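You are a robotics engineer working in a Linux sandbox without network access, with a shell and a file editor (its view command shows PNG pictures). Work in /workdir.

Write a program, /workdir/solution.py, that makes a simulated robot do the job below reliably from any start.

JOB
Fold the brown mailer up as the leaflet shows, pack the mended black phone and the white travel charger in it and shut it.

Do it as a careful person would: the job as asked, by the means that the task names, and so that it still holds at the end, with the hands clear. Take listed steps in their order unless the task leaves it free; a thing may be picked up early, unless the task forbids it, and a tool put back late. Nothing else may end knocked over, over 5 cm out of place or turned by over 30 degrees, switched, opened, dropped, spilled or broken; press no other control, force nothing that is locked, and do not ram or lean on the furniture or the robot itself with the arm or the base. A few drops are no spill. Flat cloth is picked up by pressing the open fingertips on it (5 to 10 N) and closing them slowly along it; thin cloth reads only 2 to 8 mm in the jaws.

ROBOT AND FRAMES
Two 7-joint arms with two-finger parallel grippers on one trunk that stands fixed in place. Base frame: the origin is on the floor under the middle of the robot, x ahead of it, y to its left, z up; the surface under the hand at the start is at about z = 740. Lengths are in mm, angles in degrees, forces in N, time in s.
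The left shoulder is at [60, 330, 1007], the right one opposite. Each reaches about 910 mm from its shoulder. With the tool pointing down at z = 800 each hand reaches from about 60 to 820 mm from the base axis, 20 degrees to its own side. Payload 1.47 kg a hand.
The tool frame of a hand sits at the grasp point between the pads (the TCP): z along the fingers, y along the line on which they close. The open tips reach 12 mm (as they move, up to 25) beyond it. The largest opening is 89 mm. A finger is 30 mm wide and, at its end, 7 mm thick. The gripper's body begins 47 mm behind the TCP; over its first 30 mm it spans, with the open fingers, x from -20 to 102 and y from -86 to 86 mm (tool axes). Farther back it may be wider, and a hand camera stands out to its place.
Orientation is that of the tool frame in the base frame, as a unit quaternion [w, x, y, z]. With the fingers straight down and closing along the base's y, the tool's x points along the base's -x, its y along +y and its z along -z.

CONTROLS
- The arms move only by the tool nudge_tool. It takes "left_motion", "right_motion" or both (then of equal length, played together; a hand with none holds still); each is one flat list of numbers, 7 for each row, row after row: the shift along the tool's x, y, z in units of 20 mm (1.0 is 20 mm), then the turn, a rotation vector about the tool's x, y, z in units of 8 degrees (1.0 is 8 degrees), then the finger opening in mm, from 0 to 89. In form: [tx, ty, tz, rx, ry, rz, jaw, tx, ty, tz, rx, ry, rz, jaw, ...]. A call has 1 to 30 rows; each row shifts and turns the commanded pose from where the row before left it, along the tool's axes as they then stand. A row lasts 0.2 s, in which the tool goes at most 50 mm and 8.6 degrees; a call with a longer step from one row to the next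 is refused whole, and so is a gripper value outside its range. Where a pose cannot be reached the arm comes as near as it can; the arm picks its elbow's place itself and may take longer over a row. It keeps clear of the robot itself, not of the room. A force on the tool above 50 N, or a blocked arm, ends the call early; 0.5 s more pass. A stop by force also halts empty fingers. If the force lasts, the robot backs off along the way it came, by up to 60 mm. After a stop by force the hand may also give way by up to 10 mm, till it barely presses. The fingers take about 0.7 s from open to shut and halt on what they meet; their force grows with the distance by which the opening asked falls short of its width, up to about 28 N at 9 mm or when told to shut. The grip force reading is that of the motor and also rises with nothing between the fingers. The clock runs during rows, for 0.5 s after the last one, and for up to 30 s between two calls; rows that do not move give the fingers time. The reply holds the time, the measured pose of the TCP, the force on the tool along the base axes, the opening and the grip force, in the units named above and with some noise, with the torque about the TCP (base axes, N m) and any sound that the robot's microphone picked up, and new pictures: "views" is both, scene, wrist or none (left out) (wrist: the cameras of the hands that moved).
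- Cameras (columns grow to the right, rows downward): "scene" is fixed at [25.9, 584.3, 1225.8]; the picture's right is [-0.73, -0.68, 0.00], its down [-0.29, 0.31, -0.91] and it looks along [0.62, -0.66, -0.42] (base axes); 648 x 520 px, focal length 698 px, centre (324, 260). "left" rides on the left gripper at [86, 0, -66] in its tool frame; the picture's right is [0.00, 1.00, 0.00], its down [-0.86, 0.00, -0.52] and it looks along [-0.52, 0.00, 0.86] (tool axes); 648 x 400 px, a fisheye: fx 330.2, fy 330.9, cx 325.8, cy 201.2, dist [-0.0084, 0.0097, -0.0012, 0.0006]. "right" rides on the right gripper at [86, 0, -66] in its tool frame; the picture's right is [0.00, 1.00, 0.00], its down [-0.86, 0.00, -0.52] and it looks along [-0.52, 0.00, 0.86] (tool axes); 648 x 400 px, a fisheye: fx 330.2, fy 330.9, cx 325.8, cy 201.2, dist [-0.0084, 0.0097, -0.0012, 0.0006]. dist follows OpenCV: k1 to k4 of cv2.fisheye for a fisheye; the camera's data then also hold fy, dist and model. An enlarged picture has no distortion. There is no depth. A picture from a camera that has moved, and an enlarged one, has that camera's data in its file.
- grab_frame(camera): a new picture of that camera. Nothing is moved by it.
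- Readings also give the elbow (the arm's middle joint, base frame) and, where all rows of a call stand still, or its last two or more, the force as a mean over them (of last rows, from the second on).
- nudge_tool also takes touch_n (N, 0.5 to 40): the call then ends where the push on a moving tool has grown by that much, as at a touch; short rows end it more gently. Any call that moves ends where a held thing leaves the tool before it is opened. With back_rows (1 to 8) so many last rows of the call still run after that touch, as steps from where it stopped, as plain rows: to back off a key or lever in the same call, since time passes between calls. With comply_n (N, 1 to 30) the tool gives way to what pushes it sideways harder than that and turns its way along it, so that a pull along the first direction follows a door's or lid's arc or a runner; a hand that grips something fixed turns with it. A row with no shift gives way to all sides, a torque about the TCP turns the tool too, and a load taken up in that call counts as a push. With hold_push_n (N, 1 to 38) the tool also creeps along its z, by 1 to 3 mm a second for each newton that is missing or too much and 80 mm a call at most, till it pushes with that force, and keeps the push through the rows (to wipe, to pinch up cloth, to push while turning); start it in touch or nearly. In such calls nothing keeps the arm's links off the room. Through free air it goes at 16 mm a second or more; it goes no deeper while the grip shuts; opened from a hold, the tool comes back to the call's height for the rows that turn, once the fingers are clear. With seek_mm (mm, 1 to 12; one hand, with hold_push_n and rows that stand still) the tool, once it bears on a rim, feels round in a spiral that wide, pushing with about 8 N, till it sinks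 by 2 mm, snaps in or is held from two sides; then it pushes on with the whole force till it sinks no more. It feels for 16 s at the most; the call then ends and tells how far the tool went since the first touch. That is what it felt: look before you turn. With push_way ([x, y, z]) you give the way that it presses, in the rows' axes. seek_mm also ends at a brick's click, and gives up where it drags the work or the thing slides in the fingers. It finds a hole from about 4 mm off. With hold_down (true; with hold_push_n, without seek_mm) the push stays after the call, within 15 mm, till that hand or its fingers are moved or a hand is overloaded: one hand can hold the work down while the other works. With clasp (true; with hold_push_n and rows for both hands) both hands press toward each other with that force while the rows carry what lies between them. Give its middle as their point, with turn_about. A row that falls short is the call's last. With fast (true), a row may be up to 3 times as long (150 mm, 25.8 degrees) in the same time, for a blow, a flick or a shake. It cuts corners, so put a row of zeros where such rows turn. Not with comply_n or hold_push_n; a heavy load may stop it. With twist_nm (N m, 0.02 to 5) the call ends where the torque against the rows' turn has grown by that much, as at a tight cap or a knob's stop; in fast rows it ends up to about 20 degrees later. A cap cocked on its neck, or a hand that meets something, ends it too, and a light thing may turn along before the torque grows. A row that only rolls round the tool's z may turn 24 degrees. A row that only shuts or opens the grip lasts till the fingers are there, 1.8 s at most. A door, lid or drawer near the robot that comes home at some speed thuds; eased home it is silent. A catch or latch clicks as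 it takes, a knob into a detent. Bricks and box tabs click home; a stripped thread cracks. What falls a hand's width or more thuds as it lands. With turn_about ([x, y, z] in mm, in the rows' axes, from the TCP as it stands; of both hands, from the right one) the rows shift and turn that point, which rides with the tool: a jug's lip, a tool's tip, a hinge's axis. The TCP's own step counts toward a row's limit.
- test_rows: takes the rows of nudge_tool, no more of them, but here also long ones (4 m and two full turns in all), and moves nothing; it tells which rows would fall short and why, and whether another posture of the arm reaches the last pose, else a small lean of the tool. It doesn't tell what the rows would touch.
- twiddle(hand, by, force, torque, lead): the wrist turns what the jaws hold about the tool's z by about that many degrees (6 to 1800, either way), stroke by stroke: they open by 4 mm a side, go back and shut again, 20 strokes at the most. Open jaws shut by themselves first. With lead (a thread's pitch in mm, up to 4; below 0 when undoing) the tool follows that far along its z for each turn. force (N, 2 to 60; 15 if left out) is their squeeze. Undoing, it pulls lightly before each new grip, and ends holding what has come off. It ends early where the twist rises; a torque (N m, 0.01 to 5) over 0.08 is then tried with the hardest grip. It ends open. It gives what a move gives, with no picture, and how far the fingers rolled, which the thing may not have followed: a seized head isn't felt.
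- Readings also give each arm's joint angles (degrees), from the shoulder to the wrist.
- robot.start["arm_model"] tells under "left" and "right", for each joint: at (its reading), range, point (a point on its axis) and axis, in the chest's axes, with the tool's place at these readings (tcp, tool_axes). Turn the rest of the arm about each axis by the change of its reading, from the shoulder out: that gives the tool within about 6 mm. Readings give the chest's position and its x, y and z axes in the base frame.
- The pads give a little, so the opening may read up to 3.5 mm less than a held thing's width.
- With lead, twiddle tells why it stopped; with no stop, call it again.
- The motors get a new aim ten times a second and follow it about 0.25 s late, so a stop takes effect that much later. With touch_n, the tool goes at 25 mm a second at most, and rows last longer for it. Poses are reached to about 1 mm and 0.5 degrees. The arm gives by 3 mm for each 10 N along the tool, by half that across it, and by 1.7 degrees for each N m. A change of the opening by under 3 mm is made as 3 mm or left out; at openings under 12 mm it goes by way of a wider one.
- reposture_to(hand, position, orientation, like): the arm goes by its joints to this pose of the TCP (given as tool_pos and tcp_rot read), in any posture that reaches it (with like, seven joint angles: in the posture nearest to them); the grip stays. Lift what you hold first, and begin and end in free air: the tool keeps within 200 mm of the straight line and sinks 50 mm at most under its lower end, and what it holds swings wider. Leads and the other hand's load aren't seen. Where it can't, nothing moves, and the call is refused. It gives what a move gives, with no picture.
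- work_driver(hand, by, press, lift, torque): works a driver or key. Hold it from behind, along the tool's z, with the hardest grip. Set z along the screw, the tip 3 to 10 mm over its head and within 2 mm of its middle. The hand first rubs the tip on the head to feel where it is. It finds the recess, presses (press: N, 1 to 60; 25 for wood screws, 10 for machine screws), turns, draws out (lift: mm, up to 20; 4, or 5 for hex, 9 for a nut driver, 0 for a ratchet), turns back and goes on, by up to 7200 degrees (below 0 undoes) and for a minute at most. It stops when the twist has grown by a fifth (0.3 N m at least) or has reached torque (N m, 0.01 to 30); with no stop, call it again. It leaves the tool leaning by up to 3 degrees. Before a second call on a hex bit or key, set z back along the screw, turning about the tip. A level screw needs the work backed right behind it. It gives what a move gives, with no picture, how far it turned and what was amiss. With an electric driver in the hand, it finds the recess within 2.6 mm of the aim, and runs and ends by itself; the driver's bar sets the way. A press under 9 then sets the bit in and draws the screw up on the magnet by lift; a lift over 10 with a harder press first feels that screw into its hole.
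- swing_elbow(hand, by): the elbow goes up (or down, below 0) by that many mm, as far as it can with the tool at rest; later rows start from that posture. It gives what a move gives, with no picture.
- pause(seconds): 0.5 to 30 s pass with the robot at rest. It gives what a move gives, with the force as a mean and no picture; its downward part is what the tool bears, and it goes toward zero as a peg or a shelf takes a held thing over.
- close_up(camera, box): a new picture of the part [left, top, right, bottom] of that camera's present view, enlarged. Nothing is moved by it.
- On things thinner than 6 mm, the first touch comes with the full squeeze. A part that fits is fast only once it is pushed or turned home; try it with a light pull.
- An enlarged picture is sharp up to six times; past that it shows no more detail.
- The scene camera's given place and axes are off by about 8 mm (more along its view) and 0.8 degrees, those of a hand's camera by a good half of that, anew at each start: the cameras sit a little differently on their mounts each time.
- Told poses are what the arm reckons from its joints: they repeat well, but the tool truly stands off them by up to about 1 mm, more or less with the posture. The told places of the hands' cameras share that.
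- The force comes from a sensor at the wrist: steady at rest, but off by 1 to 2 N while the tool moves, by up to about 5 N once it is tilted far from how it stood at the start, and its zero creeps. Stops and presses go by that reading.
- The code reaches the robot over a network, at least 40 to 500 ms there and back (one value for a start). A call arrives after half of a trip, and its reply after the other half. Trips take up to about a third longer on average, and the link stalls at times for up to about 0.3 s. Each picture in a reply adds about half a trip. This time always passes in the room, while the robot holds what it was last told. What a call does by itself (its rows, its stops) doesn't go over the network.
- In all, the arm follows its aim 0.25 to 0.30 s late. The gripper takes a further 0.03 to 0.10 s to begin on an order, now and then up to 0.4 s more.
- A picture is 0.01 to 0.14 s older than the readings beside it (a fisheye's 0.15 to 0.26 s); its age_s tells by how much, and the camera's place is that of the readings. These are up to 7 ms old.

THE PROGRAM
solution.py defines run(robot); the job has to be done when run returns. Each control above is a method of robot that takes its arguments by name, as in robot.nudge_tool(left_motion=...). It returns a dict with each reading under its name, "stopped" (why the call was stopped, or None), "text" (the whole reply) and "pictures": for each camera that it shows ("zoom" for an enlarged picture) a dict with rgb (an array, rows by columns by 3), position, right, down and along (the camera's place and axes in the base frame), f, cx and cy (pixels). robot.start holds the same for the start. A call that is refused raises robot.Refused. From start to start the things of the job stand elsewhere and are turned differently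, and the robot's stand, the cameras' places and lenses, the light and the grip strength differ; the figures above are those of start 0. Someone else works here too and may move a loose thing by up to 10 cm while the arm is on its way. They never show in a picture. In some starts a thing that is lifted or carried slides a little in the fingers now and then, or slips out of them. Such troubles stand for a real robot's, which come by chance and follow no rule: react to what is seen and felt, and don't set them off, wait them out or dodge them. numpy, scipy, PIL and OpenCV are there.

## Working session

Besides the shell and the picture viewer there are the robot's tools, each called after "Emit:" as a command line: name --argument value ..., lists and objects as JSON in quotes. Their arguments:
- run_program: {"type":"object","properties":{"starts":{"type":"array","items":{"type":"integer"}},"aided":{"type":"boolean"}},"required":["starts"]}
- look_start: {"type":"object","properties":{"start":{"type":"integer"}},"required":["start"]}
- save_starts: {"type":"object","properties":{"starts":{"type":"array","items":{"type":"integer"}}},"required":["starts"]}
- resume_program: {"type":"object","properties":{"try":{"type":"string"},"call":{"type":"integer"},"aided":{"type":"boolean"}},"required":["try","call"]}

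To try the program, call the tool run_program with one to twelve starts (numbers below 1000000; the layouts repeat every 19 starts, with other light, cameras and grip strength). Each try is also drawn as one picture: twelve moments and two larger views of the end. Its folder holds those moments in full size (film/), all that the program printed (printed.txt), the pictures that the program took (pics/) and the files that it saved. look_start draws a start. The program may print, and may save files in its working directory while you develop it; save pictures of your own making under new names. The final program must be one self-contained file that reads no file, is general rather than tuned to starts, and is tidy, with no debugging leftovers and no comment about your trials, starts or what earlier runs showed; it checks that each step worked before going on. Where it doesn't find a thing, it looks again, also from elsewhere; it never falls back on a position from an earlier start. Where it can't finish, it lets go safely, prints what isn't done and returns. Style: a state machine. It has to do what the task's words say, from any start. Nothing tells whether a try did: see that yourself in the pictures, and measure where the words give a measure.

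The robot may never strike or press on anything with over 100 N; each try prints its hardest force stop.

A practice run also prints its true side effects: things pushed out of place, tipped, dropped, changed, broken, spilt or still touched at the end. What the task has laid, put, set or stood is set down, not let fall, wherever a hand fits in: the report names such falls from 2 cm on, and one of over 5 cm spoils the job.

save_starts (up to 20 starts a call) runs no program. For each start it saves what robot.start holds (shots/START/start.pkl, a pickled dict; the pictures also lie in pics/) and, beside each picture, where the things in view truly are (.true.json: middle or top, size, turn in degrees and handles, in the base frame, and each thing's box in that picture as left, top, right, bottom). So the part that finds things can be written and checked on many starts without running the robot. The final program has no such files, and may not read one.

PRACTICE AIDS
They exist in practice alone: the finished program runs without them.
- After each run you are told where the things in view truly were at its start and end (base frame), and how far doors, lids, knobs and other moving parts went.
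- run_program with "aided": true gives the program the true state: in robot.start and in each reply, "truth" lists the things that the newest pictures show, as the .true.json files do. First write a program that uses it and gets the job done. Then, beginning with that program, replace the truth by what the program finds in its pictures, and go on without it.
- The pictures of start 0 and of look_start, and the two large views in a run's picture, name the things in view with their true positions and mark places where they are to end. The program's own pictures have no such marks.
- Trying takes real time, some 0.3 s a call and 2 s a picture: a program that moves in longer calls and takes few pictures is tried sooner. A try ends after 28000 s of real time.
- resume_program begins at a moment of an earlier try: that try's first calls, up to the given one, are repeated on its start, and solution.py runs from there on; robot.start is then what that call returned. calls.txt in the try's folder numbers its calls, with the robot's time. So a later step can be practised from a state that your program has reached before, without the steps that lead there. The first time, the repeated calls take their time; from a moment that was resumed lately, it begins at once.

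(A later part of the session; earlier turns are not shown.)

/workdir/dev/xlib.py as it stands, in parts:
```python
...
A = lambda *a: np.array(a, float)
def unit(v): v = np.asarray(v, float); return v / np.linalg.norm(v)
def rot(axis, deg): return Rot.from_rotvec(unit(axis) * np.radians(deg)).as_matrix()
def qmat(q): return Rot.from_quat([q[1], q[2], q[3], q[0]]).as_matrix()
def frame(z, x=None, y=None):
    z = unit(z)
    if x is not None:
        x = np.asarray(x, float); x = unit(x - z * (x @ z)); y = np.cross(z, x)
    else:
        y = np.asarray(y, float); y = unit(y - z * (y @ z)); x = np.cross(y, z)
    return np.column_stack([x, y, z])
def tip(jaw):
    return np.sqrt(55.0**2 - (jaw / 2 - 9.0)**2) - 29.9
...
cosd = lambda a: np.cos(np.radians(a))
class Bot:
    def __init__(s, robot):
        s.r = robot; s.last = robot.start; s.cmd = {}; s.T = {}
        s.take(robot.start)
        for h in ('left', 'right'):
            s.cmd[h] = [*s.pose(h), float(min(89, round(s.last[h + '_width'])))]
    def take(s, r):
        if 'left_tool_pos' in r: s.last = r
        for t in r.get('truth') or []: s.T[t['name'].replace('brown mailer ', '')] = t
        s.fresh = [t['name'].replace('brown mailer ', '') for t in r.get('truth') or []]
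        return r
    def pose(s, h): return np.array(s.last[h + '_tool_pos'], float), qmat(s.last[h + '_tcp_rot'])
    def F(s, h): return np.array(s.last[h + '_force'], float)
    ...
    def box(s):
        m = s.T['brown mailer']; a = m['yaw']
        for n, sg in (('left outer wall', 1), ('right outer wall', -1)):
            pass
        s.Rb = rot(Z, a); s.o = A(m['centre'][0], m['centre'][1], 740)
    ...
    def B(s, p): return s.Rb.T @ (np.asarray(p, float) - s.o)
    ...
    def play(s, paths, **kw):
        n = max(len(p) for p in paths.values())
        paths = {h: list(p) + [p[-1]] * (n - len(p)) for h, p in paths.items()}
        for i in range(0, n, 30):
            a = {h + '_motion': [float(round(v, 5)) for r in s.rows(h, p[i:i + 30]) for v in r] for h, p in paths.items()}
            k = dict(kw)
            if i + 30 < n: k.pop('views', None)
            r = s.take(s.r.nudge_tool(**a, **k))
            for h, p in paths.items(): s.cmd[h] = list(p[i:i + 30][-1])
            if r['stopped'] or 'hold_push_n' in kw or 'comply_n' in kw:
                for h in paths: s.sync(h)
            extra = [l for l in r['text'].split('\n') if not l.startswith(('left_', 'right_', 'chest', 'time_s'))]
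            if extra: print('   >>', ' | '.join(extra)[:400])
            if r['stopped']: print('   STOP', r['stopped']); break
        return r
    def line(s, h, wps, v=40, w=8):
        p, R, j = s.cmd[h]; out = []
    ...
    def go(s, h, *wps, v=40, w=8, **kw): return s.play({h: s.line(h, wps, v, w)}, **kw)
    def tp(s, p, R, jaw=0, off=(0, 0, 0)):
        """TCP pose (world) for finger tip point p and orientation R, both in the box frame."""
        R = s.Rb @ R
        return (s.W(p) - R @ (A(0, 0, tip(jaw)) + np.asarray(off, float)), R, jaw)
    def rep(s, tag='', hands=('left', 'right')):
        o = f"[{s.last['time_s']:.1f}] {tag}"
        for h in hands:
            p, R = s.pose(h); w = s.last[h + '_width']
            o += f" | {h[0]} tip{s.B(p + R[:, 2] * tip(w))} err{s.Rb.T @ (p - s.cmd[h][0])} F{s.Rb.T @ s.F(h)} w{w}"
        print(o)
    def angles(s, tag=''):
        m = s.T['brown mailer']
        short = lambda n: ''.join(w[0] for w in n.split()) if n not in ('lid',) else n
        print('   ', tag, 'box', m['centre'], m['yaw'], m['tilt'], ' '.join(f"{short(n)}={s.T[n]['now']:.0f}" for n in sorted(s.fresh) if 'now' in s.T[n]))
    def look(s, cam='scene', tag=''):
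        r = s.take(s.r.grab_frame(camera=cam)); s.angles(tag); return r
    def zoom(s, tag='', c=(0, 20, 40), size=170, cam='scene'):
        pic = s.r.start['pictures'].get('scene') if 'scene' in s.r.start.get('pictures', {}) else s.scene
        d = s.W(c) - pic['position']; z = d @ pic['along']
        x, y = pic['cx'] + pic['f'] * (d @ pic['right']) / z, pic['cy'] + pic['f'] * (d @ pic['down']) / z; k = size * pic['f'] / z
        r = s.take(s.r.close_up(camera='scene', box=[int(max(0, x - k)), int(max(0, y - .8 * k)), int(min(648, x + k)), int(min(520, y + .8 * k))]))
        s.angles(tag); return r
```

View /workdir/runs/003_start0/film.png

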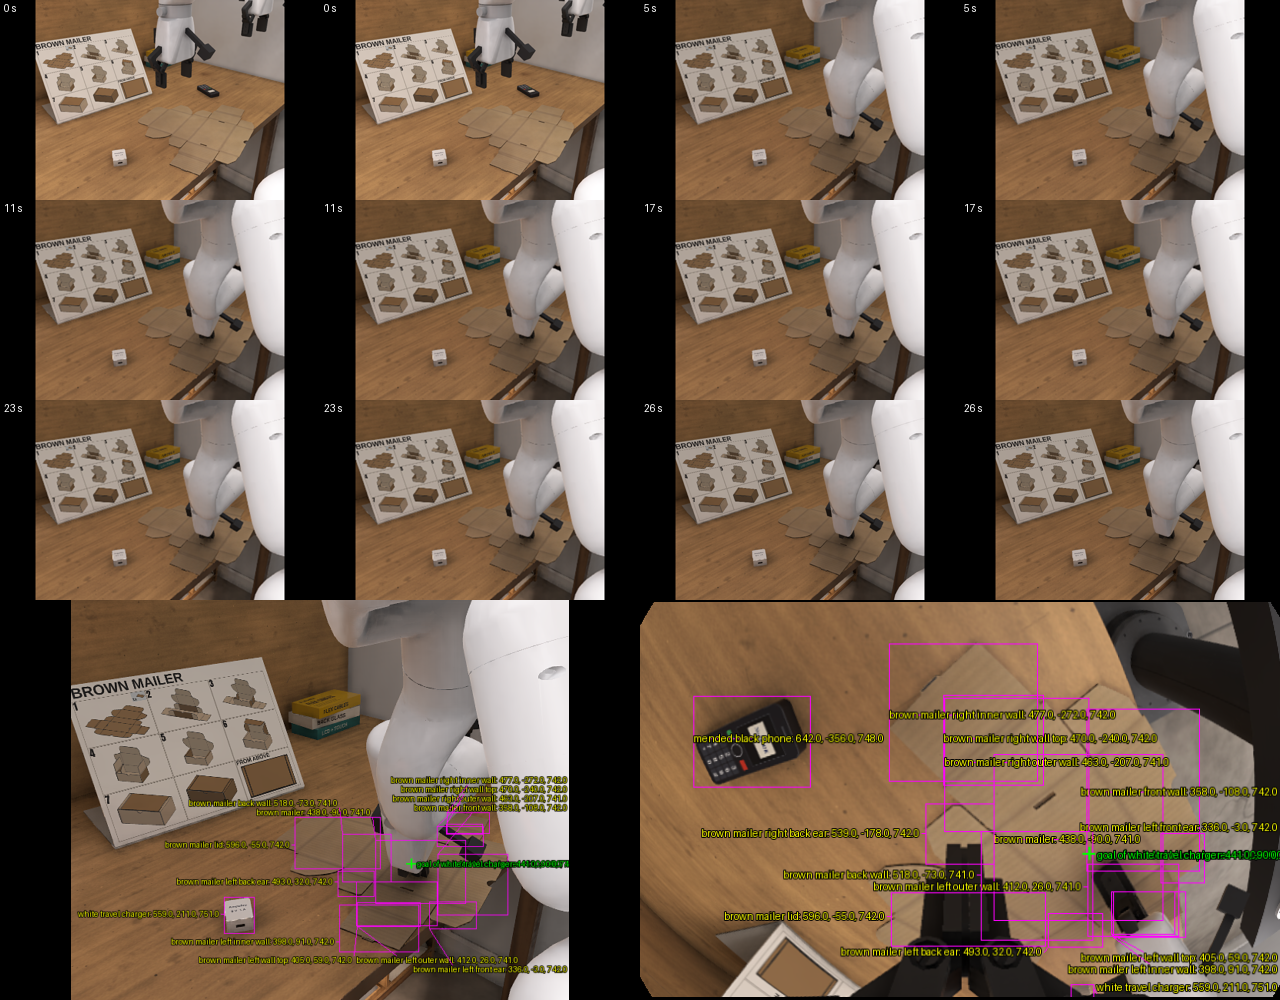

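```bash
cd /workdir/dev && cat > kin.py <<'EOF'
class Arm:
    def __init__(s, m, chest=(0, 0, 1007)):
        s.at = np.array(m['at']); s.lo, s.hi = np.array(m['range']).T
        s.pt = np.array(m['point']) + chest; s.ax = np.array([unit(a) for a in m['axis']])
        s.tcp = np.array(m['tcp']) + chest
        u, _, vt = np.linalg.svd(np.array(m['tool_axes']).T); s.R0 = u @ vt
        s.K = np.array([[[0, -a[2], a[1]], [a[2], 0, -a[0]], [-a[1], a[0], 0]] for a in s.ax]); s.K2 = s.K @ s.K
    def fk(s, q):
        d = np.radians(q - s.at); Rs = np.eye(3) + np.sin(d)[:, None, None] * s.K + (1 - np.cos(d))[:, None, None] * s.K2
        R = np.eye(3); t = np.zeros(3); P = np.zeros((7, 3)); Ax = np.zeros((7, 3))
        for i in range(7):
            P[i] = R @ s.pt[i] + t; Ax[i] = R @ s.ax[i]
            R = R @ Rs[i]; t = P[i] - R @ s.pt[i]
        return R @ s.tcp + t, R @ s.R0, P, Ax
    def ik(s, p, R, q, n=40, centre=0.0):
        q = np.array(q, float); mid = (s.lo + s.hi) / 2
        for it in range(n):
            a, Q, P, Ax = s.fk(q)
            e = np.r_[(p - a) / 300, Rot.from_matrix(R @ Q.T).as_rotvec()]
            if np.linalg.norm(e) < 1e-3 and (centre == 0 or it > n - 5): break
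            J = np.vstack([np.cross(Ax, a - P).T / 300, Ax.T])
            Ji = J.T @ np.linalg.inv(J @ J.T + 1e-3 * np.eye(6))
            dq = Ji @ e
            if centre and it < n - 8:
                g = -((q - mid) / (s.hi - mid)) ** 7 * centre
                dq += g - Ji @ (J @ g)
            dq *= min(1, .4 / (np.abs(dq).max() + 1e-9))
            q = np.clip(q + np.degrees(dq), s.lo + 2, s.hi - 2)
        return q, np.linalg.norm(e)
    def margin(s, q): return np.minimum(q - s.lo, s.hi - q).min()
EOF
cat > mk.sh <<'EOF'
#!/bin/bash
cd /workdir/dev; cat xlib.py kin.py "$@" > /workdir/solution.py; python3 -m py_compile /workdir/solution.py
EOF
cat > t1.py <<'EOF'
exec(open('xlib.py').read()); exec(open('kin.py').read())
import pickle
st=pickle.load(open('../shots/0/start.pkl','rb'))
L=Arm(st['arm_model']['left']); Rr=Arm(st['arm_model']['right'])
print(L.fk(A(20.6, 25.7, 25.8, 131.0, 36.2, 6.2, -161.4))[:2], qmat([0.022, -0.101, 0.971, -0.216]))
np.set_printoptions(precision=2)
for a in (L,Rr):
    p,R,P,Ax=a.fk(np.zeros(7)); print(p,R,P,Ax,sep='\n')
EOF
python3 t1.py
cat > e1.py <<'EOF'
def run(robot):
    b = Bot(robot); b.box(); b.angles('start')
    D = frame(-Z, x=-Y)
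    RL = rot(Y, -25) @ D      # left hand leans to the left
    b.go('left', b.tp((-30, 0, 40), RL)); b.rep('above')
    r = b.go('left', b.tp((-30, 0, -5), RL), v=3, touch_n=3); b.rep('touch')
    p, R, j = b.cmd['left']
    r = b.play({'left': [(p, R, 0)] * 5}, hold_push_n=12, hold_down=True, push_way=list(R.T @ -Z)); b.rep('press')
    RR = rot(Z, 90) @ D
    RR = frame(-Z, x=X)
    RR = frame(-Z, x=-Y)
    RR = rot(Z, 90) @ RR
    print(RR)
    # the other way round
    RR = rot(Z, 180) @ RR
    b.go('right', b.tp((260, 25, 100), RR)); b.rep('above'); print(b.last['right_joint angles'])
    r = b.go('right', b.tp((240, 25, 10), RR)); 
    r = b.go('right', b.tp((240, 25, -5), RR), v=2, touch_n=2); b.rep('touch table')
    b.go('right', b.tp((240, 25, 0.7), RR)); b.rep('clear')
    r = b.go('right', b.tp((218, 25, 0.7), RR), v=1, touch_n=2); b.rep('touch edge')
    b.look('right')
    p, R, j = b.cmd['right']
    for k in range(1, 6):
        dz = 4 * k
        b.go('right', (p + b.Rb @ A(-(59 - np.sqrt(59**2 - dz**2)) - .3, 0, dz),), v=1); b.rep('lift'); b.look('right')
    b.zoom('lifted', c=(120,0,20))
EOF
./mk.sh e1.py
```

```text
(array([426.9, -49.3, 766.7]), array([[-1. , -0.2,  0.1],
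       [-0.2,  0.9, -0.4],
       [ 0. , -0.4, -0.9]])) [[-1.  -0.2  0.1]
 [-0.2  0.9 -0.4]
 [ 0.  -0.4 -0.9]]
[ -41.15  330.11 1889.37]
[[-1.  0. -0.]
 [-0. -1. -0.]
 [-0. -0.  1.]]
[[  60.    330.   1007.  ]
 [  60.    330.   1007.  ]
 [  59.95  329.97 1299.97]
 [ 112.45  329.98 1300.04]
 [  35.02  329.99 1642.56]
 [  35.02  329.99 1642.56]
 [ -41.06  330.02 1739.57]]
[[ 0.  0. -1.]
 [-0.  1.  0.]
 [ 0. -0. -1.]
 [-0.  1.  0.]
 [ 0.  0. -1.]
 [-0.  1.  0.]
 [ 0.  0. -1.]]
[ -41.03 -330.08 1889.25]
[[-1. -0.  0.]
 [ 0. -1.  0.]
 [ 0.  0.  1.]]
[[  60.   -330.   1007.  ]
 [  60.   -330.   1007.  ]
 [  60.02 -329.96 1300.01]
 [ 112.53 -330.02 1299.94]
 [  34.91 -330.06 1642.39]
 [  34.91 -330.06 1642.39]
 [ -41.06 -330.02 1739.45]]
[[ 0.  0.  1.]
 [-0.  1.  0.]
 [-0.  0.  1.]
 [-0.  1. -0.]
 [-0.  0.  1.]
 [-0.  1.  0.]
 [ 0.  0.  1.]]
```

Emit:
run_program --starts '[0]' --aided true

```text
start 0: the program ran to its end; ended at 26 s after 20 calls; force stops 0; side effects: parcel is still touched; picture: runs/004_start0/film.png
truly, at the start (base frame, mm): brown mailer middle [436.0, -89.0, 741.0], turned -78.0 degrees; mended black phone middle [642.0, -356.0, 748.0], turned 71.0 degrees; brown mailer inside top [440.0, -88.0, 743.0], turned -78.0 degrees; white travel charger middle [559.0, 211.0, 751.0], turned -123.0 degrees; brown mailer left inner wall middle [396.0, 92.0, 741.0], turned to -0.0 degrees (shut 90.0, open 0.0); brown mailer left wall top middle [403.0, 60.0, 741.0], turned to -0.0 degrees (shut 90.0, open 0.0); brown mailer left back ear middle [492.0, 33.0, 741.0], turned to 0.0 degrees (shut 90.0, open 0.0); brown mailer left outer wall middle [411.0, 27.0, 741.0], turned to -0.0 degrees (shut 90.0, open 0.0); brown mailer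 left lid wing middle [573.0, 43.0, 741.0], turned to 0.0 degrees (shut 90.0, open 0.0); brown mailer left front ear middle [334.0, -1.0, 741.0], turned to -0.0 degrees (shut 90.0, open 0.0); brown mailer back wall middle [516.0, -71.0, 741.0], turned to -0.0 degrees (shut 90.0, open 0.0); brown mailer lid middle [595.0, -54.0, 741.0], turned to -0.0 degrees (shut 90.0, open 0.0); brown mailer right front ear middle [381.0, -211.0, 741.0], turned to -0.0 degrees (shut 90.0, open 0.0); brown mailer right outer wall middle [462.0, -205.0, 741.0], turned to -0.0 degrees (shut 90.0, open 0.0); brown mailer right wall top middle [469.0, -238.0, 741.0], turned to -0.0 degrees (shut 90.0, open 0.0); brown mailer front wall middle [356.0, -107.0, 741.0], turned to -0.0 degrees (shut 90.0, open 0.0)
truly, at the end (base frame, mm): brown mailer middle [437.0, -90.0, 741.0], turned -78.0 degrees; mended black phone middle [642.0, -356.0, 748.0], turned 71.0 degrees; brown mailer inside top [441.0, -89.0, 743.0], turned -78.0 degrees; white travel charger middle [559.0, 211.0, 751.0], turned -123.0 degrees; brown mailer right inner wall middle [477.0, -272.0, 742.0], turned to -0.0 degrees (shut 90.0, open 0.0); brown mailer left outer wall middle [412.0, 26.0, 741.0], turned to 0.0 degrees (shut 90.0, open 0.0); brown mailer right wall top middle [470.0, -239.0, 742.0], turned to -0.0 degrees (shut 90.0, open 0.0); brown mailer front wall middle [358.0, -108.0, 742.0], turned to 0.0 degrees (shut 90.0, open 0.0); brown mailer back wall middle [518.0, -73.0, 741.0], turned to 0.0 degrees (shut 90.0, open 0.0); brown mailer left back ear middle [493.0, 32.0, 741.0], turned to 0.0 degrees (shut 90.0, open 0.0); brown mailer left front ear middle [336.0, -2.0, 742.0], turned to 0.0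 degrees (shut 90.0, open 0.0); brown mailer left wall top middle [404.0, 59.0, 742.0], turned to -0.0 degrees (shut 90.0, open 0.0); brown mailer right outer wall middle [463.0, -206.0, 741.0], turned to 0.0 degrees (shut 90.0, open 0.0); brown mailer right back ear middle [539.0, -178.0, 742.0], turned to 0.0 degrees (shut 90.0, open 0.0); brown mailer left inner wall middle [397.0, 91.0, 742.0], turned to -0.0 degrees (shut 90.0, open 0.0); brown mailer right front ear middle [382.0, -212.0, 742.0], turned to 0.0 degrees (shut 90.0, open 0.0)
truly, parts that move: brown mailer left inner wall turns from 90 (shut) to 0 (open) degrees: -0 at the start, -0 to -0 on the way, -0 at the end; brown mailer left wall top turns from 90 (shut) to 0 (open) degrees: -0 at the start, -0 to -0 on the way, -0 at the end; brown mailer left back ear turns from 90 (shut) to 0 (open) degrees: 0 at the start, 0 to 0 on the way, 0 at the end; brown mailer left outer wall turns from 90 (shut) to 0 (open) degrees: -0 at the start, -0 to -0 on the way, 0 at the end; brown mailer left lid wing turns from 90 (shut) to 0 (open) degrees: 0 at the start, 0 to 0 on the way, 0 at the end; brown mailer left front ear turns from 90 (shut) to 0 (open) degrees: -0 at the start, -0 to -0 on the way, 0 at the end; brown mailer back wall turns from 90 (shut) to 0 (open) degrees: -0 at the start, -0 to -0 on the way, 0 at the end; brown mailer lid turns from 90 (shut) to 0 (open) degrees: -0 at the start, -0 to -0 on the way, -0 at the end
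25.3   0.8] err[-0.7  0.3  0.1] F[-0.1  0.   0.1] w0.0
   >> right joints allow a turn about the tool's z of: [320.0, -70.0] | stopped in row 7 (right hand): the force on the tool changed by as much as was asked; the commanded pose now lies on the row's line, as far along as the tool got
   STOP stopped in row 7 (right hand): the force on the tool changed by as much as was asked; the commanded pose now lies on the row's line, as far along as the tool got
[16.4] touch edge | l tip[-29.3   0.3   3.3] err[0.5 0.4 0. ] F[-0.9 -2.  11.6] w0.0 | r tip[235.1  25.4   0.7] err[0. 0. 0.] F[-0.1 -0.2  0.1] w0.0
     box [437.0, -90.0, 741.0] -78.0 0 bw=0 fw=0 lbe=0 lfe=0 liw=-0 low=0 lwt=-0 rbe=0 rfe=0 riw=-0 row=0 rwt=-0
   >> right joints allow a turn about the tool's z of: [320.0, -70.0]
[18.2] lift | l tip[-29.2   0.5   3.4] err[0.5 0.6 0.1] F[-1.  -1.8 11.5] w0.0 | r tip[235.3  25.    4.5] err[ 0.6 -0.3 -0.2] F[-0.1 -0.1  0. ] w0.0
     box [437.0, -90.0, 741.0] -78.0 0 bw=0 fw=0 lbe=0 lfe=0 liw=-0 low=0 lwt=-0 rbe=0 rfe=0 riw=-0 row=0 rwt=-0
   >> right joints allow a turn about the tool's z of: [320.0, -70.0]
[20.1] lift | l tip[-29.1   0.5   3.4] err[0.6 0.6 0.1] F[-0.8 -1.9 11.5] w0.0 | r tip[234.6  25.5   8.3] err[ 0.3  0.1 -0.4] F[-0.1 -0.1 -0.2] w0.0
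     box [437.0, -90.0, 741.0] -78.0 0 bw=0 fw=0 lbe=0 lfe=0 liw=-0 low=0 lwt=-0 rbe=0 rfe=0 riw=-0 row=0 rwt=-0
   >> right joints allow a turn about the tool's z of: [320.0, -70.0]
[22.0] lift | l tip[-29.1   0.5   3.4] err[0.6 0.6 0.1] F[-0.8 -1.9 11.5] w0.0 | r tip[233.7  25.3  12.3] err[ 0.1 -0.1 -0.4] F[-0.1 -0.1 -0.1] w0.0
     box [437.0, -90.0, 741.0] -78.0 0 bw=0 fw=0 lbe=0 lfe=0 liw=-0 low=0 lwt=-0 rbe=0 rfe=0 riw=-0 row=0 rwt=-0
   >> right joints allow a turn about the tool's z of: [320.0, -60.0]
[23.9] lift | l tip[-29.1   0.7   3.4] err[0.7 0.7 0.1] F[-0.6 -1.7 11.5] w0.0 | r tip[232.7  25.6  16.4] err[ 0.1  0.2 -0.3] F[-0.1  0.1 -0.1] w0.0
     box [437.0, -90.0, 741.0] -78.0 0 bw=0 fw=0 lbe=0 lfe=0 liw=-0 low=0 lwt=-0 rbe=0 rfe=0 riw=-0 row=0 rwt=-0
   >> right joints allow a turn about the tool's z of: [320.0, -60.0]
[25.8] lift | l tip[-29.    0.6   3.4] err[0.8 0.7 0.1] F[-0.5 -1.5 11.4] w0.0 | r tip[231.2  25.4  20.2] err[-0.2  0.  -0.5] F[-0.1  0.  -0.1] w0.0
     box [437.0, -90.0, 741.0] -78.0 0 bw=0 fw=0 lbe=0 lfe=0 liw=-0 low=0 lwt=-0 rbe=0 rfe=0 riw=-0 row=0 rwt=-0
    lifted box [437.0, -90.0, 741.0] -78.0 0 bw=0 fw=0 lbe=0 lfe=0 liw=-0 low=0 lwt=-0 rbe=0 rfe=0 riw=-0 row=0 rwt=-0
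```

```bash
cd /workdir; head -20 runs/004_start0/printed.txt | cut -c1-220; ls runs/004_start0/pics | tr '\n' ' '
```

```text
    start box [436.0, -89.0, 741.0] -78.0 0 bw=-0 fw=-0 lbe=0 lfe=-0 liw=-0 llw=0 low=-0 lwt=-0 lid=-0 rfe=-0 row=-0 rwt=-0
   >> left joints allow a turn about the tool's z of: [90.0, -350.0]
[2.0] above | l tip[-30.4  -0.2  40.6] err[-0.3 -0.1  0.6] F[1.6 0.1 1. ] w0.0 | r tip[126.5 -58.6 313.7] err[-0.  -0.1  0. ] F[0.1 0.1 0.1] w88.9
   >> left joints allow a turn about the tool's z of: [90.0, -360.0] | stopped in row 14 (left hand): the force on the tool changed by as much as was asked; the commanded pose now lies on the row's line, as far along as 
   STOP stopped in row 14 (left hand): the force on the tool changed by as much as was asked; the commanded pose now lies on the row's line, as far along as the tool got
[5.4] touch | l tip[-30.4  -0.5   4.3] err[0. 0. 0.] F[ 1.3 -0.4  2.1] w0.0 | r tip[126.4 -58.5 313.7] err[-0.1  0.   0. ] F[0.  0.1 0.1] w88.9
   >> left joints allow a turn about the tool's z of: [90.0, -360.0]
[7.1] press | l tip[-29.8  -0.1   3.3] err[0. 0. 0.] F[-2.2 -2.7 12.2] w0.0 | r tip[126.3 -58.6 313.8] err[-0.1 -0.2  0.1] F[-0.1  0.1  0.1] w88.9
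[[ 1. -0.  0.]
 [-0. -1.  0.]
 [ 0.  0. -1.]]
   >> right joints allow a turn about the tool's z of: [320.0, -60.0]
[9.9] above | l tip[-29.4   0.3   3.3] err[0.4 0.3 0. ] F[-1.1 -2.2 11.6] w0.0 | r tip[260.6  25.1 100.3] err[0.7 0.1 0.3] F[-0.2 -0.1  0.3] w0.0
[67.0, 15.2, -70.0, 128.1, 19.5, 48.5, -117.5]
   >> right joints allow a turn about the tool's z of: [320.0, -60.0]
   >> right joints allow a turn about the tool's z of: [320.0, -70.0] | stopped in row 7 (right hand): the force on the tool changed by as much as was asked; the commanded pose now lies on the row's line, as far along as
   STOP stopped in row 7 (right hand): the force on the tool changed by as much as was asked; the commanded pose now lies on the row's line, as far along as the tool got
[13.5] touch table | l tip[-29.3   0.3   3.3] err[0.5 0.4 0. ] F[-1.3 -2.1 11.5] w0.0 | r tip[239.9  24.6   0.7] err[0. 0. 0.] F[-0.2  0.   0.3] w0.0
   >> right joints allow a turn about the tool's z of: [320.0, -70.0]
[14.4] clear | l tip[-29.3   0.3   3.3] err[0.5 0.4 0. ] F[-1.3 -2.1 11.4] w0.0 | r tip[239.2  25.3   0.8] err[-0.7  0.3  0.1] F[-0.1  0.   0.1] w0.0
000_left.json 000_left.png 000_right.json 000_right.png 000_scene.json 000_scene.png 011_right.json 011_right.png 014_right.json 014_right.png 016_right.json 016_right.png 019_right.json 019_right.png 021_right.json 021_right.png 023_right.json 023_right.png 024_zoom.json 024_zoom.png 
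```

View /workdir/runs/004_start0/film.png

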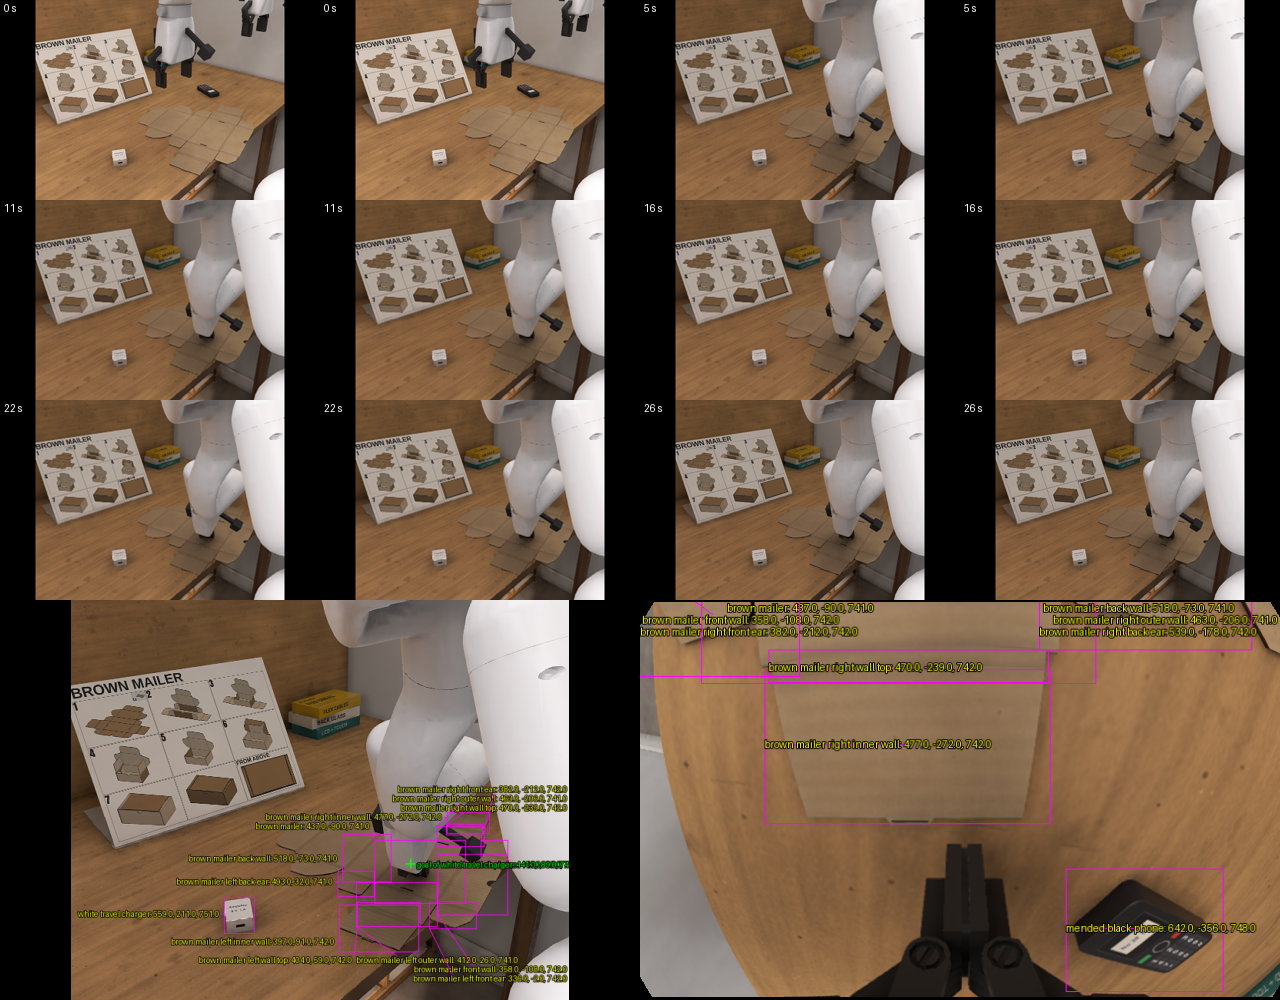

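```bash
cd /workdir/dev && python3 - <<'EOF'
s=open('xlib.py').read()
s=s.replace("if not l.startswith(('left_', 'right_', 'chest', 'time_s'))]","if not l.startswith(('left_', 'right_', 'chest', 'time_s', 'stopped in', 'left joints allow', 'right joints allow'))]")
s=s.replace("if r['stopped']: print('   STOP', r['stopped']); break","if r['stopped']:\n                if 'as much as was asked' not in r['stopped']: print('   STOP', r['stopped'])\n                break")
s+='''
    def hold(s, h, p, R, n=12, jaw=0):
        p = np.asarray(p, float)
        s.go(h, s.tp(p + A(0, 0, 60), R, jaw), s.tp(p + A(0, 0, 14), R, jaw))
        s.go(h, s.tp(p - A(0, 0, 6), R, jaw), v=3, touch_n=4)
        q, Q, j = s.cmd[h]
        s.play({h: [(q, Q, jaw)] * 4}, hold_push_n=n, hold_down=True, push_way=list(Q.T @ -Z))
    def by(s, h, d, jaw=None, **kw): return s.go(h, (s.cmd[h][0] + s.Rb @ np.asarray(d, float), None, jaw), **kw)
    def ang(s, n): return s.T[n]['now'] if n in s.fresh else None
'''
open('xlib.py','w').write(s)
EOF
cat > e2.py <<'EOF'
def run(robot):
    b = Bot(robot); b.box(); b.angles('start')
    D = frame(-Z, x=-Y)
    b.hold('right', (30, 0, 3), rot(Y, 20) @ D, 15); b.rep('press')
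    h = 'left'
    V = [('side', frame(-Z, x=X), 0, (15, 0, 0)),
         ('pad', D, 60, (0, -30, 0)),
         ('back20', rot(Y, -20) @ D, 0, (0, 7, 0)),
         ('back45', rot(Y, -45) @ D, 0, (0, 7, 0)),
         ('back60', rot(Y, -60) @ D, 0, (0, 7, 0)),
         ('side30', rot(Y, -30) @ frame(-Z, x=-X), 0, (-15, 0, 0)),
         ]
    for name, R, jaw, off in V:
        print('==', name)
        off = A(*off)
        if name == 'pad': off = A(0, 30, 0); R = rot(Y, -5) @ R
        print(R @ off)
        if name == 'side': R = frame(-Z, x=-X); off = A(-15, 0, 0)
        b.go(h, b.tp((-226, 28, 70), R, jaw, off)); b.go(h, b.tp((-226, 28, 8), R, jaw, off))
        b.go(h, b.tp((-226, 28, -8), R, jaw, off), v=1.5, touch_n=3)
        p = b.B(b.pose(h)[0] + b.pose(h)[1] @ (A(0, 0, tip(jaw)) + off)); print('table', p, b.F(h))
        b.by(h, (0, 0, 0.9)); F0 = b.F(h); print('clear', F0)
        b.by(h, (5, 0, 0), v=2)
        for i in range(30):
            b.by(h, (0.7, 0, 0)); f = b.Rb.T @ (b.F(h) - F0)
            if abs(f[0]) > 3: break
        p = b.B(b.pose(h)[0] + b.pose(h)[1] @ (A(0, 0, tip(jaw)) + off)); print('edge', i, p, f)
        p0 = b.cmd[h][0]
        for dz in (3, 6, 10, 15):
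            b.go(h, (p0 + b.Rb @ A(59 - np.sqrt(59**2 - dz**2) + .1 * dz, 0, dz),), v=1, views='wrist')
            print(dz, b.Rb.T @ (b.F(h) - F0), [b.ang('left ' + n) for n in ('inner wall', 'wall top', 'outer wall')], b.T['brown mailer']['centre'])
        b.by(h, (-15, 0, 0)); b.by(h, (0, 0, 50)); b.look('left')
EOF
./mk.sh e2.py
```

```text
(no output)
```

Emit:
run_program --starts '[11]' --aided true

```text
start 11: the program ran to its end; ended at 270 s after 255 calls; force stops 0; side effects: parcel is still touched; picture: runs/005_start11/film.png
truly, at the start (base frame, mm): brown mailer middle [493.0, -6.0, 741.0], turned -90.0 degrees; mended black phone middle [528.0, -349.0, 748.0], turned -25.0 degrees; brown mailer inside top [497.0, -6.0, 743.0], turned -90.0 degrees; white travel charger middle [544.0, 284.0, 751.0], turned 104.0 degrees; brown mailer right back ear middle [573.0, -113.0, 741.0], turned to 0.0 degrees (shut 90.0, open 0.0); brown mailer right inner wall middle [492.0, -191.0, 741.0], turned to -0.0 degrees (shut 90.0, open 0.0); brown mailer right lid wing middle [655.0, -106.0, 741.0], turned to 0.0 degrees (shut 90.0, open 0.0); brown mailer right wall top middle [492.0, -158.0, 741.0], turned to -0.0 degrees (shut 90.0, open 0.0); brown mailer right outer wall middle [492.0, -125.0, 741.0], turned to -0.0 degrees (shut 90.0, open 0.0); brown mailer left front ear middle [413.0, 102.0, 741.0], turned to -0.0 degrees (shut 90.0, open 0.0); brown mailer lid middle [655.0, -6.0, 741.0], turned to -0.0 degrees (shut 90.0, open 0.0); brown mailer back wall middle [575.0, -6.0, 741.0], turned to -0.0 degrees (shut 90.0, open 0.0); brown mailer left outer wall middle [494.0, 114.0, 741.0], turned to -0.0 degrees (shut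 90.0, open 0.0); brown mailer front wall middle [411.0, -5.0, 741.0], turned to 0.0 degrees (shut 90.0, open 0.0); brown mailer right front ear middle [412.0, -113.0, 741.0], turned to -0.0 degrees (shut 90.0, open 0.0); brown mailer left wall top middle [494.0, 147.0, 741.0], turned to -0.0 degrees (shut 90.0, open 0.0)
truly, at the end (base frame, mm): brown mailer middle [495.0, -4.0, 741.0], turned -90.0 degrees; mended black phone middle [528.0, -349.0, 748.0], turned -25.0 degrees; brown mailer inside top [499.0, -4.0, 743.0], turned -90.0 degrees; white travel charger middle [544.0, 284.0, 751.0], turned 104.0 degrees; brown mailer right outer wall middle [494.0, -123.0, 742.0], turned to 0.0 degrees (shut 90.0, open 0.0); brown mailer back wall middle [577.0, -5.0, 741.0], turned to 0.0 degrees (shut 90.0, open 0.0); brown mailer front wall middle [413.0, -4.0, 742.0], turned to 0.0 degrees (shut 90.0, open 0.0); brown mailer right back ear middle [575.0, -112.0, 742.0], turned to 0.0 degrees (shut 90.0, open 0.0); brown mailer right front ear middle [414.0, -111.0, 742.0], turned to 0.0 degrees (shut 90.0, open 0.0); brown mailer right wall top middle [494.0, -157.0, 742.0], turned to -0.0 degrees (shut 90.0, open 0.0); brown mailer right inner wall middle [494.0, -190.0, 742.0], turned to -0.0 degrees (shut 90.0, open 0.0); brown mailer left outer wall middle [495.0, 115.0, 741.0], turned to 0.0 degrees (shut 90.0, open 0.0); brown mailer lid middle [657.0, -5.0, 742.0], turned to -0.0 degrees (shut 90.0, open 0.0); brown mailer left back ear middle [576.0, 103.0, 742.0], turned to 0.0 degrees (shut 90.0, open 0.0); brown mailer left front ear middle [414.0, 104.0, 742.0], turned to 0.0 degrees (shut 90.0, open 0.0); brown mailer right lid wing middle [657.0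, -104.0, 741.0], turned to 0.0 degrees (shut 90.0, open 0.0)
truly, parts that move: brown mailer right back ear turns from 90 (shut) to 0 (open) degrees: 0 at the start, 0 to 0 on the way, 0 at the end; brown mailer right inner wall turns from 90 (shut) to 0 (open) degrees: -0 at the start, -0 to -0 on the way, -0 at the end; brown mailer right lid wing turns from 90 (shut) to 0 (open) degrees: 0 at the start, 0 to 0 on the way, 0 at the end; brown mailer right wall top turns from 90 (shut) to 0 (open) degrees: -0 at the start, -0 to -0 on the way, -0 at the end; brown mailer right outer wall turns from 90 (shut) to 0 (open) degrees: -0 at the start, -0 to -0 on the way, 0 at the end; brown mailer left front ear turns from 90 (shut) to 0 (open) degrees: -0 at the start, -0 to -0 on the way, 0 at the end; brown mailer lid turns from 90 (shut) to 0 (open) degrees: -0 at the start, -0 to -0 on the way, -0 at the end; brown mailer back wall turns from 90 (shut) to 0 (open) degrees: -0 at the start, -0 to -0 on the way, 0 at the end
.0]
10 [ 0.2 -0.2  0.2] [-0.0, -0.0, 0.0] [494.0, -4.0, 741.0]
15 [ 0.1 -0.3  0.6] [-0.0, -0.0, 0.0] [494.0, -4.0, 741.0]
     box [494.0, -4.0, 741.0] -90.0 0 bw=0 fw=0 lbe=0 lfe=0 low=0 lid=-0 rbe=0 rfe=0 riw=-0 rlw=0 row=0 rwt=-0
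== back20
[-6.6  0.  -2.4]
table [-195.    -6.5   92.8] [-0.2 -0.3  0. ]
clear [-0.3 -0.4 -0.1]
edge 29 [-170.1    5.2   95.3] [-0.5 -0.3  0.2]
3 [-0.2 -0.5  0.2] [-0.0, -0.0, 0.0] [494.0, -4.0, 741.0]
6 [-0.1 -0.2  0.2] [-0.0, -0.0, 0.0] [494.0, -4.0, 741.0]
10 [-0.3 -0.1  0.1] [-0.0, -0.0, 0.0] [494.0, -4.0, 741.0]
15 [-0.5  0.   0. ] [-0.0, -0.0, 0.0] [494.0, -4.0, 741.0]
     box [494.0, -4.0, 741.0] -90.0 0 bw=0 fw=0 lbe=0 lfe=0 low=0 lid=-0 rbe=0 rfe=0 riw=-0 rlw=0 row=0 rwt=-0
== back45
[-4.9  0.  -4.9]
table [-194.5   -5.9   96. ] [-0.7  0.1 -0.1]
clear [-0.8  0.1 -0.1]
edge 29 [-170.7    5.4   96.4] [-0.2  0.1 -0.2]
3 [-0.4  0.2  0. ] [-0.0, -0.0, 0.0] [494.0, -4.0, 741.0]
6 [-0.3 -0.1  0.1] [-0.0, -0.0, 0.0] [494.0, -4.0, 741.0]
10 [ 0.1  0.3 -0.1] [-0.0, -0.0, 0.0] [494.0, -4.0, 741.0]
15 [-0.3  0.  -0.4] [-0.0, -0.0, 0.0] [494.0, -4.0, 741.0]
     box [494.0, -4.0, 741.0] -90.0 0 bw=0 fw=0 lbe=0 lfe=0 low=0 lid=-0 rbe=0 rfe=0 riw=-0 rlw=0 row=0 rwt=-0
== back60
[-3.5  0.  -6.1]
table [-194.    -6.8   95.6] [-0.6  0.9  0. ]
clear [-0.7  0.5  0.1]
edge 29 [-170.     5.5   97.9] [-0.3 -0.1 -0.1]
3 [-0.5 -0.2 -0.3] [-0.0, -0.0, 0.0] [495.0, -4.0, 741.0]
6 [-0.4 -0.1 -0.5] [-0.0, -0.0, 0.0] [495.0, -4.0, 741.0]
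10 [-0.4  0.  -0.1] [-0.0, -0.0, 0.0] [495.0, -4.0, 741.0]
15 [-0.3 -0.3 -0.4] [-0.0, -0.0, 0.0] [495.0, -4.0, 741.0]
     box [495.0, -4.0, 741.0] -90.0 0 bw=0 fw=0 lbe=0 lfe=0 low=0 lid=-0 rbe=0 rfe=0 riw=-0 rlw=0 row=0 rwt=-0
== side30
[13.   0.   7.5]
   >> left hand out of reach, approached as far as the arm can: row 12 (row 12: joint 2, 7 at its end (1 is at the shoulder); short by 3.0 mm and 7.0 degrees)
   >> left hand out of reach, approached as far as the arm can: row 1 (row 1: joint 2, 7 at its end (1 is at the shoulder); short by 11.0 mm and 1.0 degrees)
table [-183.4   -7.6  140.8] [-0.7  0.3  0.3]
clear [-0.7  0.3  0.1]
edge 29 [-162.2    7.   140. ] [ 0.   0.3 -0.3]
3 [-0.2  0.2 -0.4] [-0.0, -0.0, 0.0] [495.0, -4.0, 741.0]
6 [ 0.1  0.1 -0.2] [-0.0, -0.0, 0.0] [495.0, -4.0, 741.0]
10 [0.  0.2 0.1] [-0.0, -0.0, 0.0] [495.0, -4.0, 741.0]
15 [0.  0.5 0. ] [-0.0, None, 0.0] [495.0, -4.0, 741.0]
     box [495.0, -4.0, 741.0] -90.0 0 bw=0 fw=0 lbe=0 lfe=0 low=0 lid=-0 rbe=0 rfe=0 riw=-0 rlw=0 row=0 rwt=-0
```

```bash
cd /workdir; cat runs/005_start11/printed.txt | cut -c1-220
```

```text
    start box [493.0, -6.0, 741.0] -90.0 0 bw=-0 fw=0 lfe=-0 low=-0 lwt=-0 lid=-0 rbe=0 rfe=-0 riw=-0 rlw=0 row=-0 rwt=-0
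[6.2] press | l tip[-113.9 -116.5  317.2] err[ 0.1 -0.4  0.1] F[ 0.1  0.1 -0.2] w88.8 | r tip[29.7  0.7  3.2] err[0. 0. 0.] F[ 3.2 -4.5 14.8] w0.0
== side
[15.  0.  0.]
   >> left hand out of reach, approached as far as the arm can: row 9 (row 9: joint 7 at its end (1 is at the shoulder); short by 6.0 mm and 2.0 degrees)
   >> left hand out of reach, approached as far as the arm can: row 1 (row 1: joint 7 at its end (1 is at the shoulder); short by 9.0 mm and 1.0 degrees)
table [-195.3   -7.4   94.3] [-0.1 -0.1  0.1]
clear [-0.1 -0.3  0.1]
edge 29 [-172.3    3.7   94.3] [-0.2 -0.3  0.1]
3 [-0.3  0.1 -0.1] [-0.0, -0.0, 0.0] [494.0, -5.0, 741.0]
6 [-0.3 -0.1  0.3] [-0.0, -0.0, 0.0] [494.0, -5.0, 741.0]
10 [-0.3 -0.1  0.5] [-0.0, -0.0, 0.0] [494.0, -5.0, 741.0]
15 [-0.3 -0.2  0.1] [-0.0, -0.0, 0.0] [494.0, -5.0, 741.0]
     box [494.0, -5.0, 741.0] -90.0 0 bw=0 fw=0 lbe=0 lfe=0 low=0 lid=-0 rbe=0 rfe=0 riw=-0 rlw=0 row=0 rwt=-0
== pad
[-29.9   0.   -2.6]
table [-195.2   -6.5   94.5] [ 0.   0.  -0.1]
clear [-0.2  0.2 -0.2]
edge 29 [-171.8    4.7   94.5] [-0.  -0.1  0.2]
3 [0.4 0.2 0.2] [-0.0, -0.0, 0.0] [494.0, -4.0, 741.0]
6 [ 0.3 -0.   0.4] [-0.0, -0.0, 0.0] [494.0, -4.0, 741.0]
10 [ 0.2 -0.2  0.2] [-0.0, -0.0, 0.0] [494.0, -4.0, 741.0]
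15 [ 0.1 -0.3  0.6] [-0.0, -0.0, 0.0] [494.0, -4.0, 741.0]
     box [494.0, -4.0, 741.0] -90.0 0 bw=0 fw=0 lbe=0 lfe=0 low=0 lid=-0 rbe=0 rfe=0 riw=-0 rlw=0 row=0 rwt=-0
== back20
[-6.6  0.  -2.4]
table [-195.    -6.5   92.8] [-0.2 -0.3  0. ]
clear [-0.3 -0.4 -0.1]
edge 29 [-170.1    5.2   95.3] [-0.5 -0.3  0.2]
3 [-0.2 -0.5  0.2] [-0.0, -0.0, 0.0] [494.0, -4.0, 741.0]
6 [-0.1 -0.2  0.2] [-0.0, -0.0, 0.0] [494.0, -4.0, 741.0]
10 [-0.3 -0.1  0.1] [-0.0, -0.0, 0.0] [494.0, -4.0, 741.0]
15 [-0.5  0.   0. ] [-0.0, -0.0, 0.0] [494.0, -4.0, 741.0]
     box [494.0, -4.0, 741.0] -90.0 0 bw=0 fw=0 lbe=0 lfe=0 low=0 lid=-0 rbe=0 rfe=0 riw=-0 rlw=0 row=0 rwt=-0
== back45
[-4.9  0.  -4.9]
table [-194.5   -5.9   96. ] [-0.7  0.1 -0.1]
clear [-0.8  0.1 -0.1]
edge 29 [-170.7    5.4   96.4] [-0.2  0.1 -0.2]
3 [-0.4  0.2  0. ] [-0.0, -0.0, 0.0] [494.0, -4.0, 741.0]
6 [-0.3 -0.1  0.1] [-0.0, -0.0, 0.0] [494.0, -4.0, 741.0]
10 [ 0.1  0.3 -0.1] [-0.0, -0.0, 0.0] [494.0, -4.0, 741.0]
15 [-0.3  0.  -0.4] [-0.0, -0.0, 0.0] [494.0, -4.0, 741.0]
     box [494.0, -4.0, 741.0] -90.0 0 bw=0 fw=0 lbe=0 lfe=0 low=0 lid=-0 rbe=0 rfe=0 riw=-0 rlw=0 row=0 rwt=-0
== back60
[-3.5  0.  -6.1]
table [-194.    -6.8   95.6] [-0.6  0.9  0. ]
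clear [-0.7  0.5  0.1]
edge 29 [-170.     5.5   97.9] [-0.3 -0.1 -0.1]
3 [-0.5 -0.2 -0.3] [-0.0, -0.0, 0.0] [495.0, -4.0, 741.0]
6 [-0.4 -0.1 -0.5] [-0.0, -0.0, 0.0] [495.0, -4.0, 741.0]
10 [-0.4  0.  -0.1] [-0.0, -0.0, 0.0] [495.0, -4.0, 741.0]
15 [-0.3 -0.3 -0.4] [-0.0, -0.0, 0.0] [495.0, -4.0, 741.0]
     box [495.0, -4.0, 741.0] -90.0 0 bw=0 fw=0 lbe=0 lfe=0 low=0 lid=-0 rbe=0 rfe=0 riw=-0 rlw=0 row=0 rwt=-0
== side30
[13.   0.   7.5]
   >> left hand out of reach, approached as far as the arm can: row 12 (row 12: joint 2, 7 at its end (1 is at the shoulder); short by 3.0 mm and 7.0 degrees)
   >> left hand out of reach, approached as far as the arm can: row 1 (row 1: joint 2, 7 at its end (1 is at the shoulder); short by 11.0 mm and 1.0 degrees)
table [-183.4   -7.6  140.8] [-0.7  0.3  0.3]
clear [-0.7  0.3  0.1]
edge 29 [-162.2    7.   140. ] [ 0.   0.3 -0.3]
3 [-0.2  0.2 -0.4] [-0.0, -0.0, 0.0] [495.0, -4.0, 741.0]
6 [ 0.1  0.1 -0.2] [-0.0, -0.0, 0.0] [495.0, -4.0, 741.0]
10 [0.  0.2 0.1] [-0.0, -0.0, 0.0] [495.0, -4.0, 741.0]
15 [0.  0.5 0. ] [-0.0, None, 0.0] [495.0, -4.0, 741.0]
     box [495.0, -4.0, 741.0] -90.0 0 bw=0 fw=0 lbe=0 lfe=0 low=0 lid=-0 rbe=0 rfe=0 riw=-0 rlw=0 row=0 rwt=-0
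```

```bash
cd /workdir/dev && python3 - <<'EOF'
s=open('xlib.py').read()
s=s.replace("if r['stopped'] or 'hold_push_n' in kw or 'comply_n' in kw:","if r['stopped'] or 'hold_push_n' in kw or 'comply_n' in kw or 'out of reach' in r['text']:")
s=s.replace("            if r['stopped']:\n","            if 'out of reach' in r['text'] and s.strict: raise RuntimeError('reach')\n            if r['stopped']:\n")
s=s.replace("class Bot:\n","class Bot:\n    strict = True\n")
open('xlib.py','w').write(s)
EOF
cat > e2.py <<'EOF'
def run(robot):
    b = Bot(robot); b.box(); b.angles('start')
    D = frame(-Z, x=-Y)
    b.hold('right', (30, 0, 3), rot(Y, 20) @ D, 15); b.rep('press')
    h = 'left'
    V = [('side', frame(-Z, x=X), 0, (15, 0, 0)),
         ('side30', rot(Y, -30) @ frame(-Z, x=X), 0, (-15, 0, 0)),
         ('pad', rot(Y, -5) @ frame(-Z, x=Y), 60, (0, -30, 0)),
         ('back20', rot(Y, -20) @ frame(-Z, x=Y), 0, (0, -7, 0)),
         ('back50', rot(Y, -50) @ frame(-Z, x=Y), 0, (0, -7, 0)),
         ]
    for name, R, jaw, off in V:
        off = A(*off)
        print('==', name, R @ off)
        u0 = -250 if name == 'side30' else -230
        b.go(h, b.tp((u0, 28, 70), R, jaw, off)); b.go(h, b.tp((u0, 28, 8), R, jaw, off))
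        b.go(h, b.tp((u0, 28, -8), R, jaw, off), v=1.5, touch_n=3)
        p = b.B(b.pose(h)[0] + b.pose(h)[1] @ (A(0, 0, tip(jaw)) + off)); print('table', p, b.F(h))
        b.by(h, (0, 0, 0.9)); F0 = b.F(h); print('clear', F0)
        b.by(h, (8, 0, 0), v=2)
        for i in range(36):
            b.by(h, (1, 0, 0)); f = b.Rb.T @ (b.F(h) - F0)
            if abs(f[0]) > 2.5: break
        p = b.B(b.pose(h)[0] + b.pose(h)[1] @ (A(0, 0, tip(jaw)) + off)); print('edge', i, p, f)
        p0 = b.cmd[h][0]
        for dz in (3, 8, 15):
            b.go(h, (p0 + b.Rb @ A(59 - np.sqrt(59**2 - dz**2) + .1 * dz, 0, dz),), v=1, views='wrist')
            print(dz, b.Rb.T @ (b.F(h) - F0), [b.ang('left ' + n) for n in ('inner wall', 'wall top', 'outer wall')], b.T['brown mailer']['centre'])
        b.by(h, (-15, 0, 0)); b.by(h, (0, 0, 50), views='wrist'); b.angles()
EOF
./mk.sh e2.py
```

```text
(no output)
```

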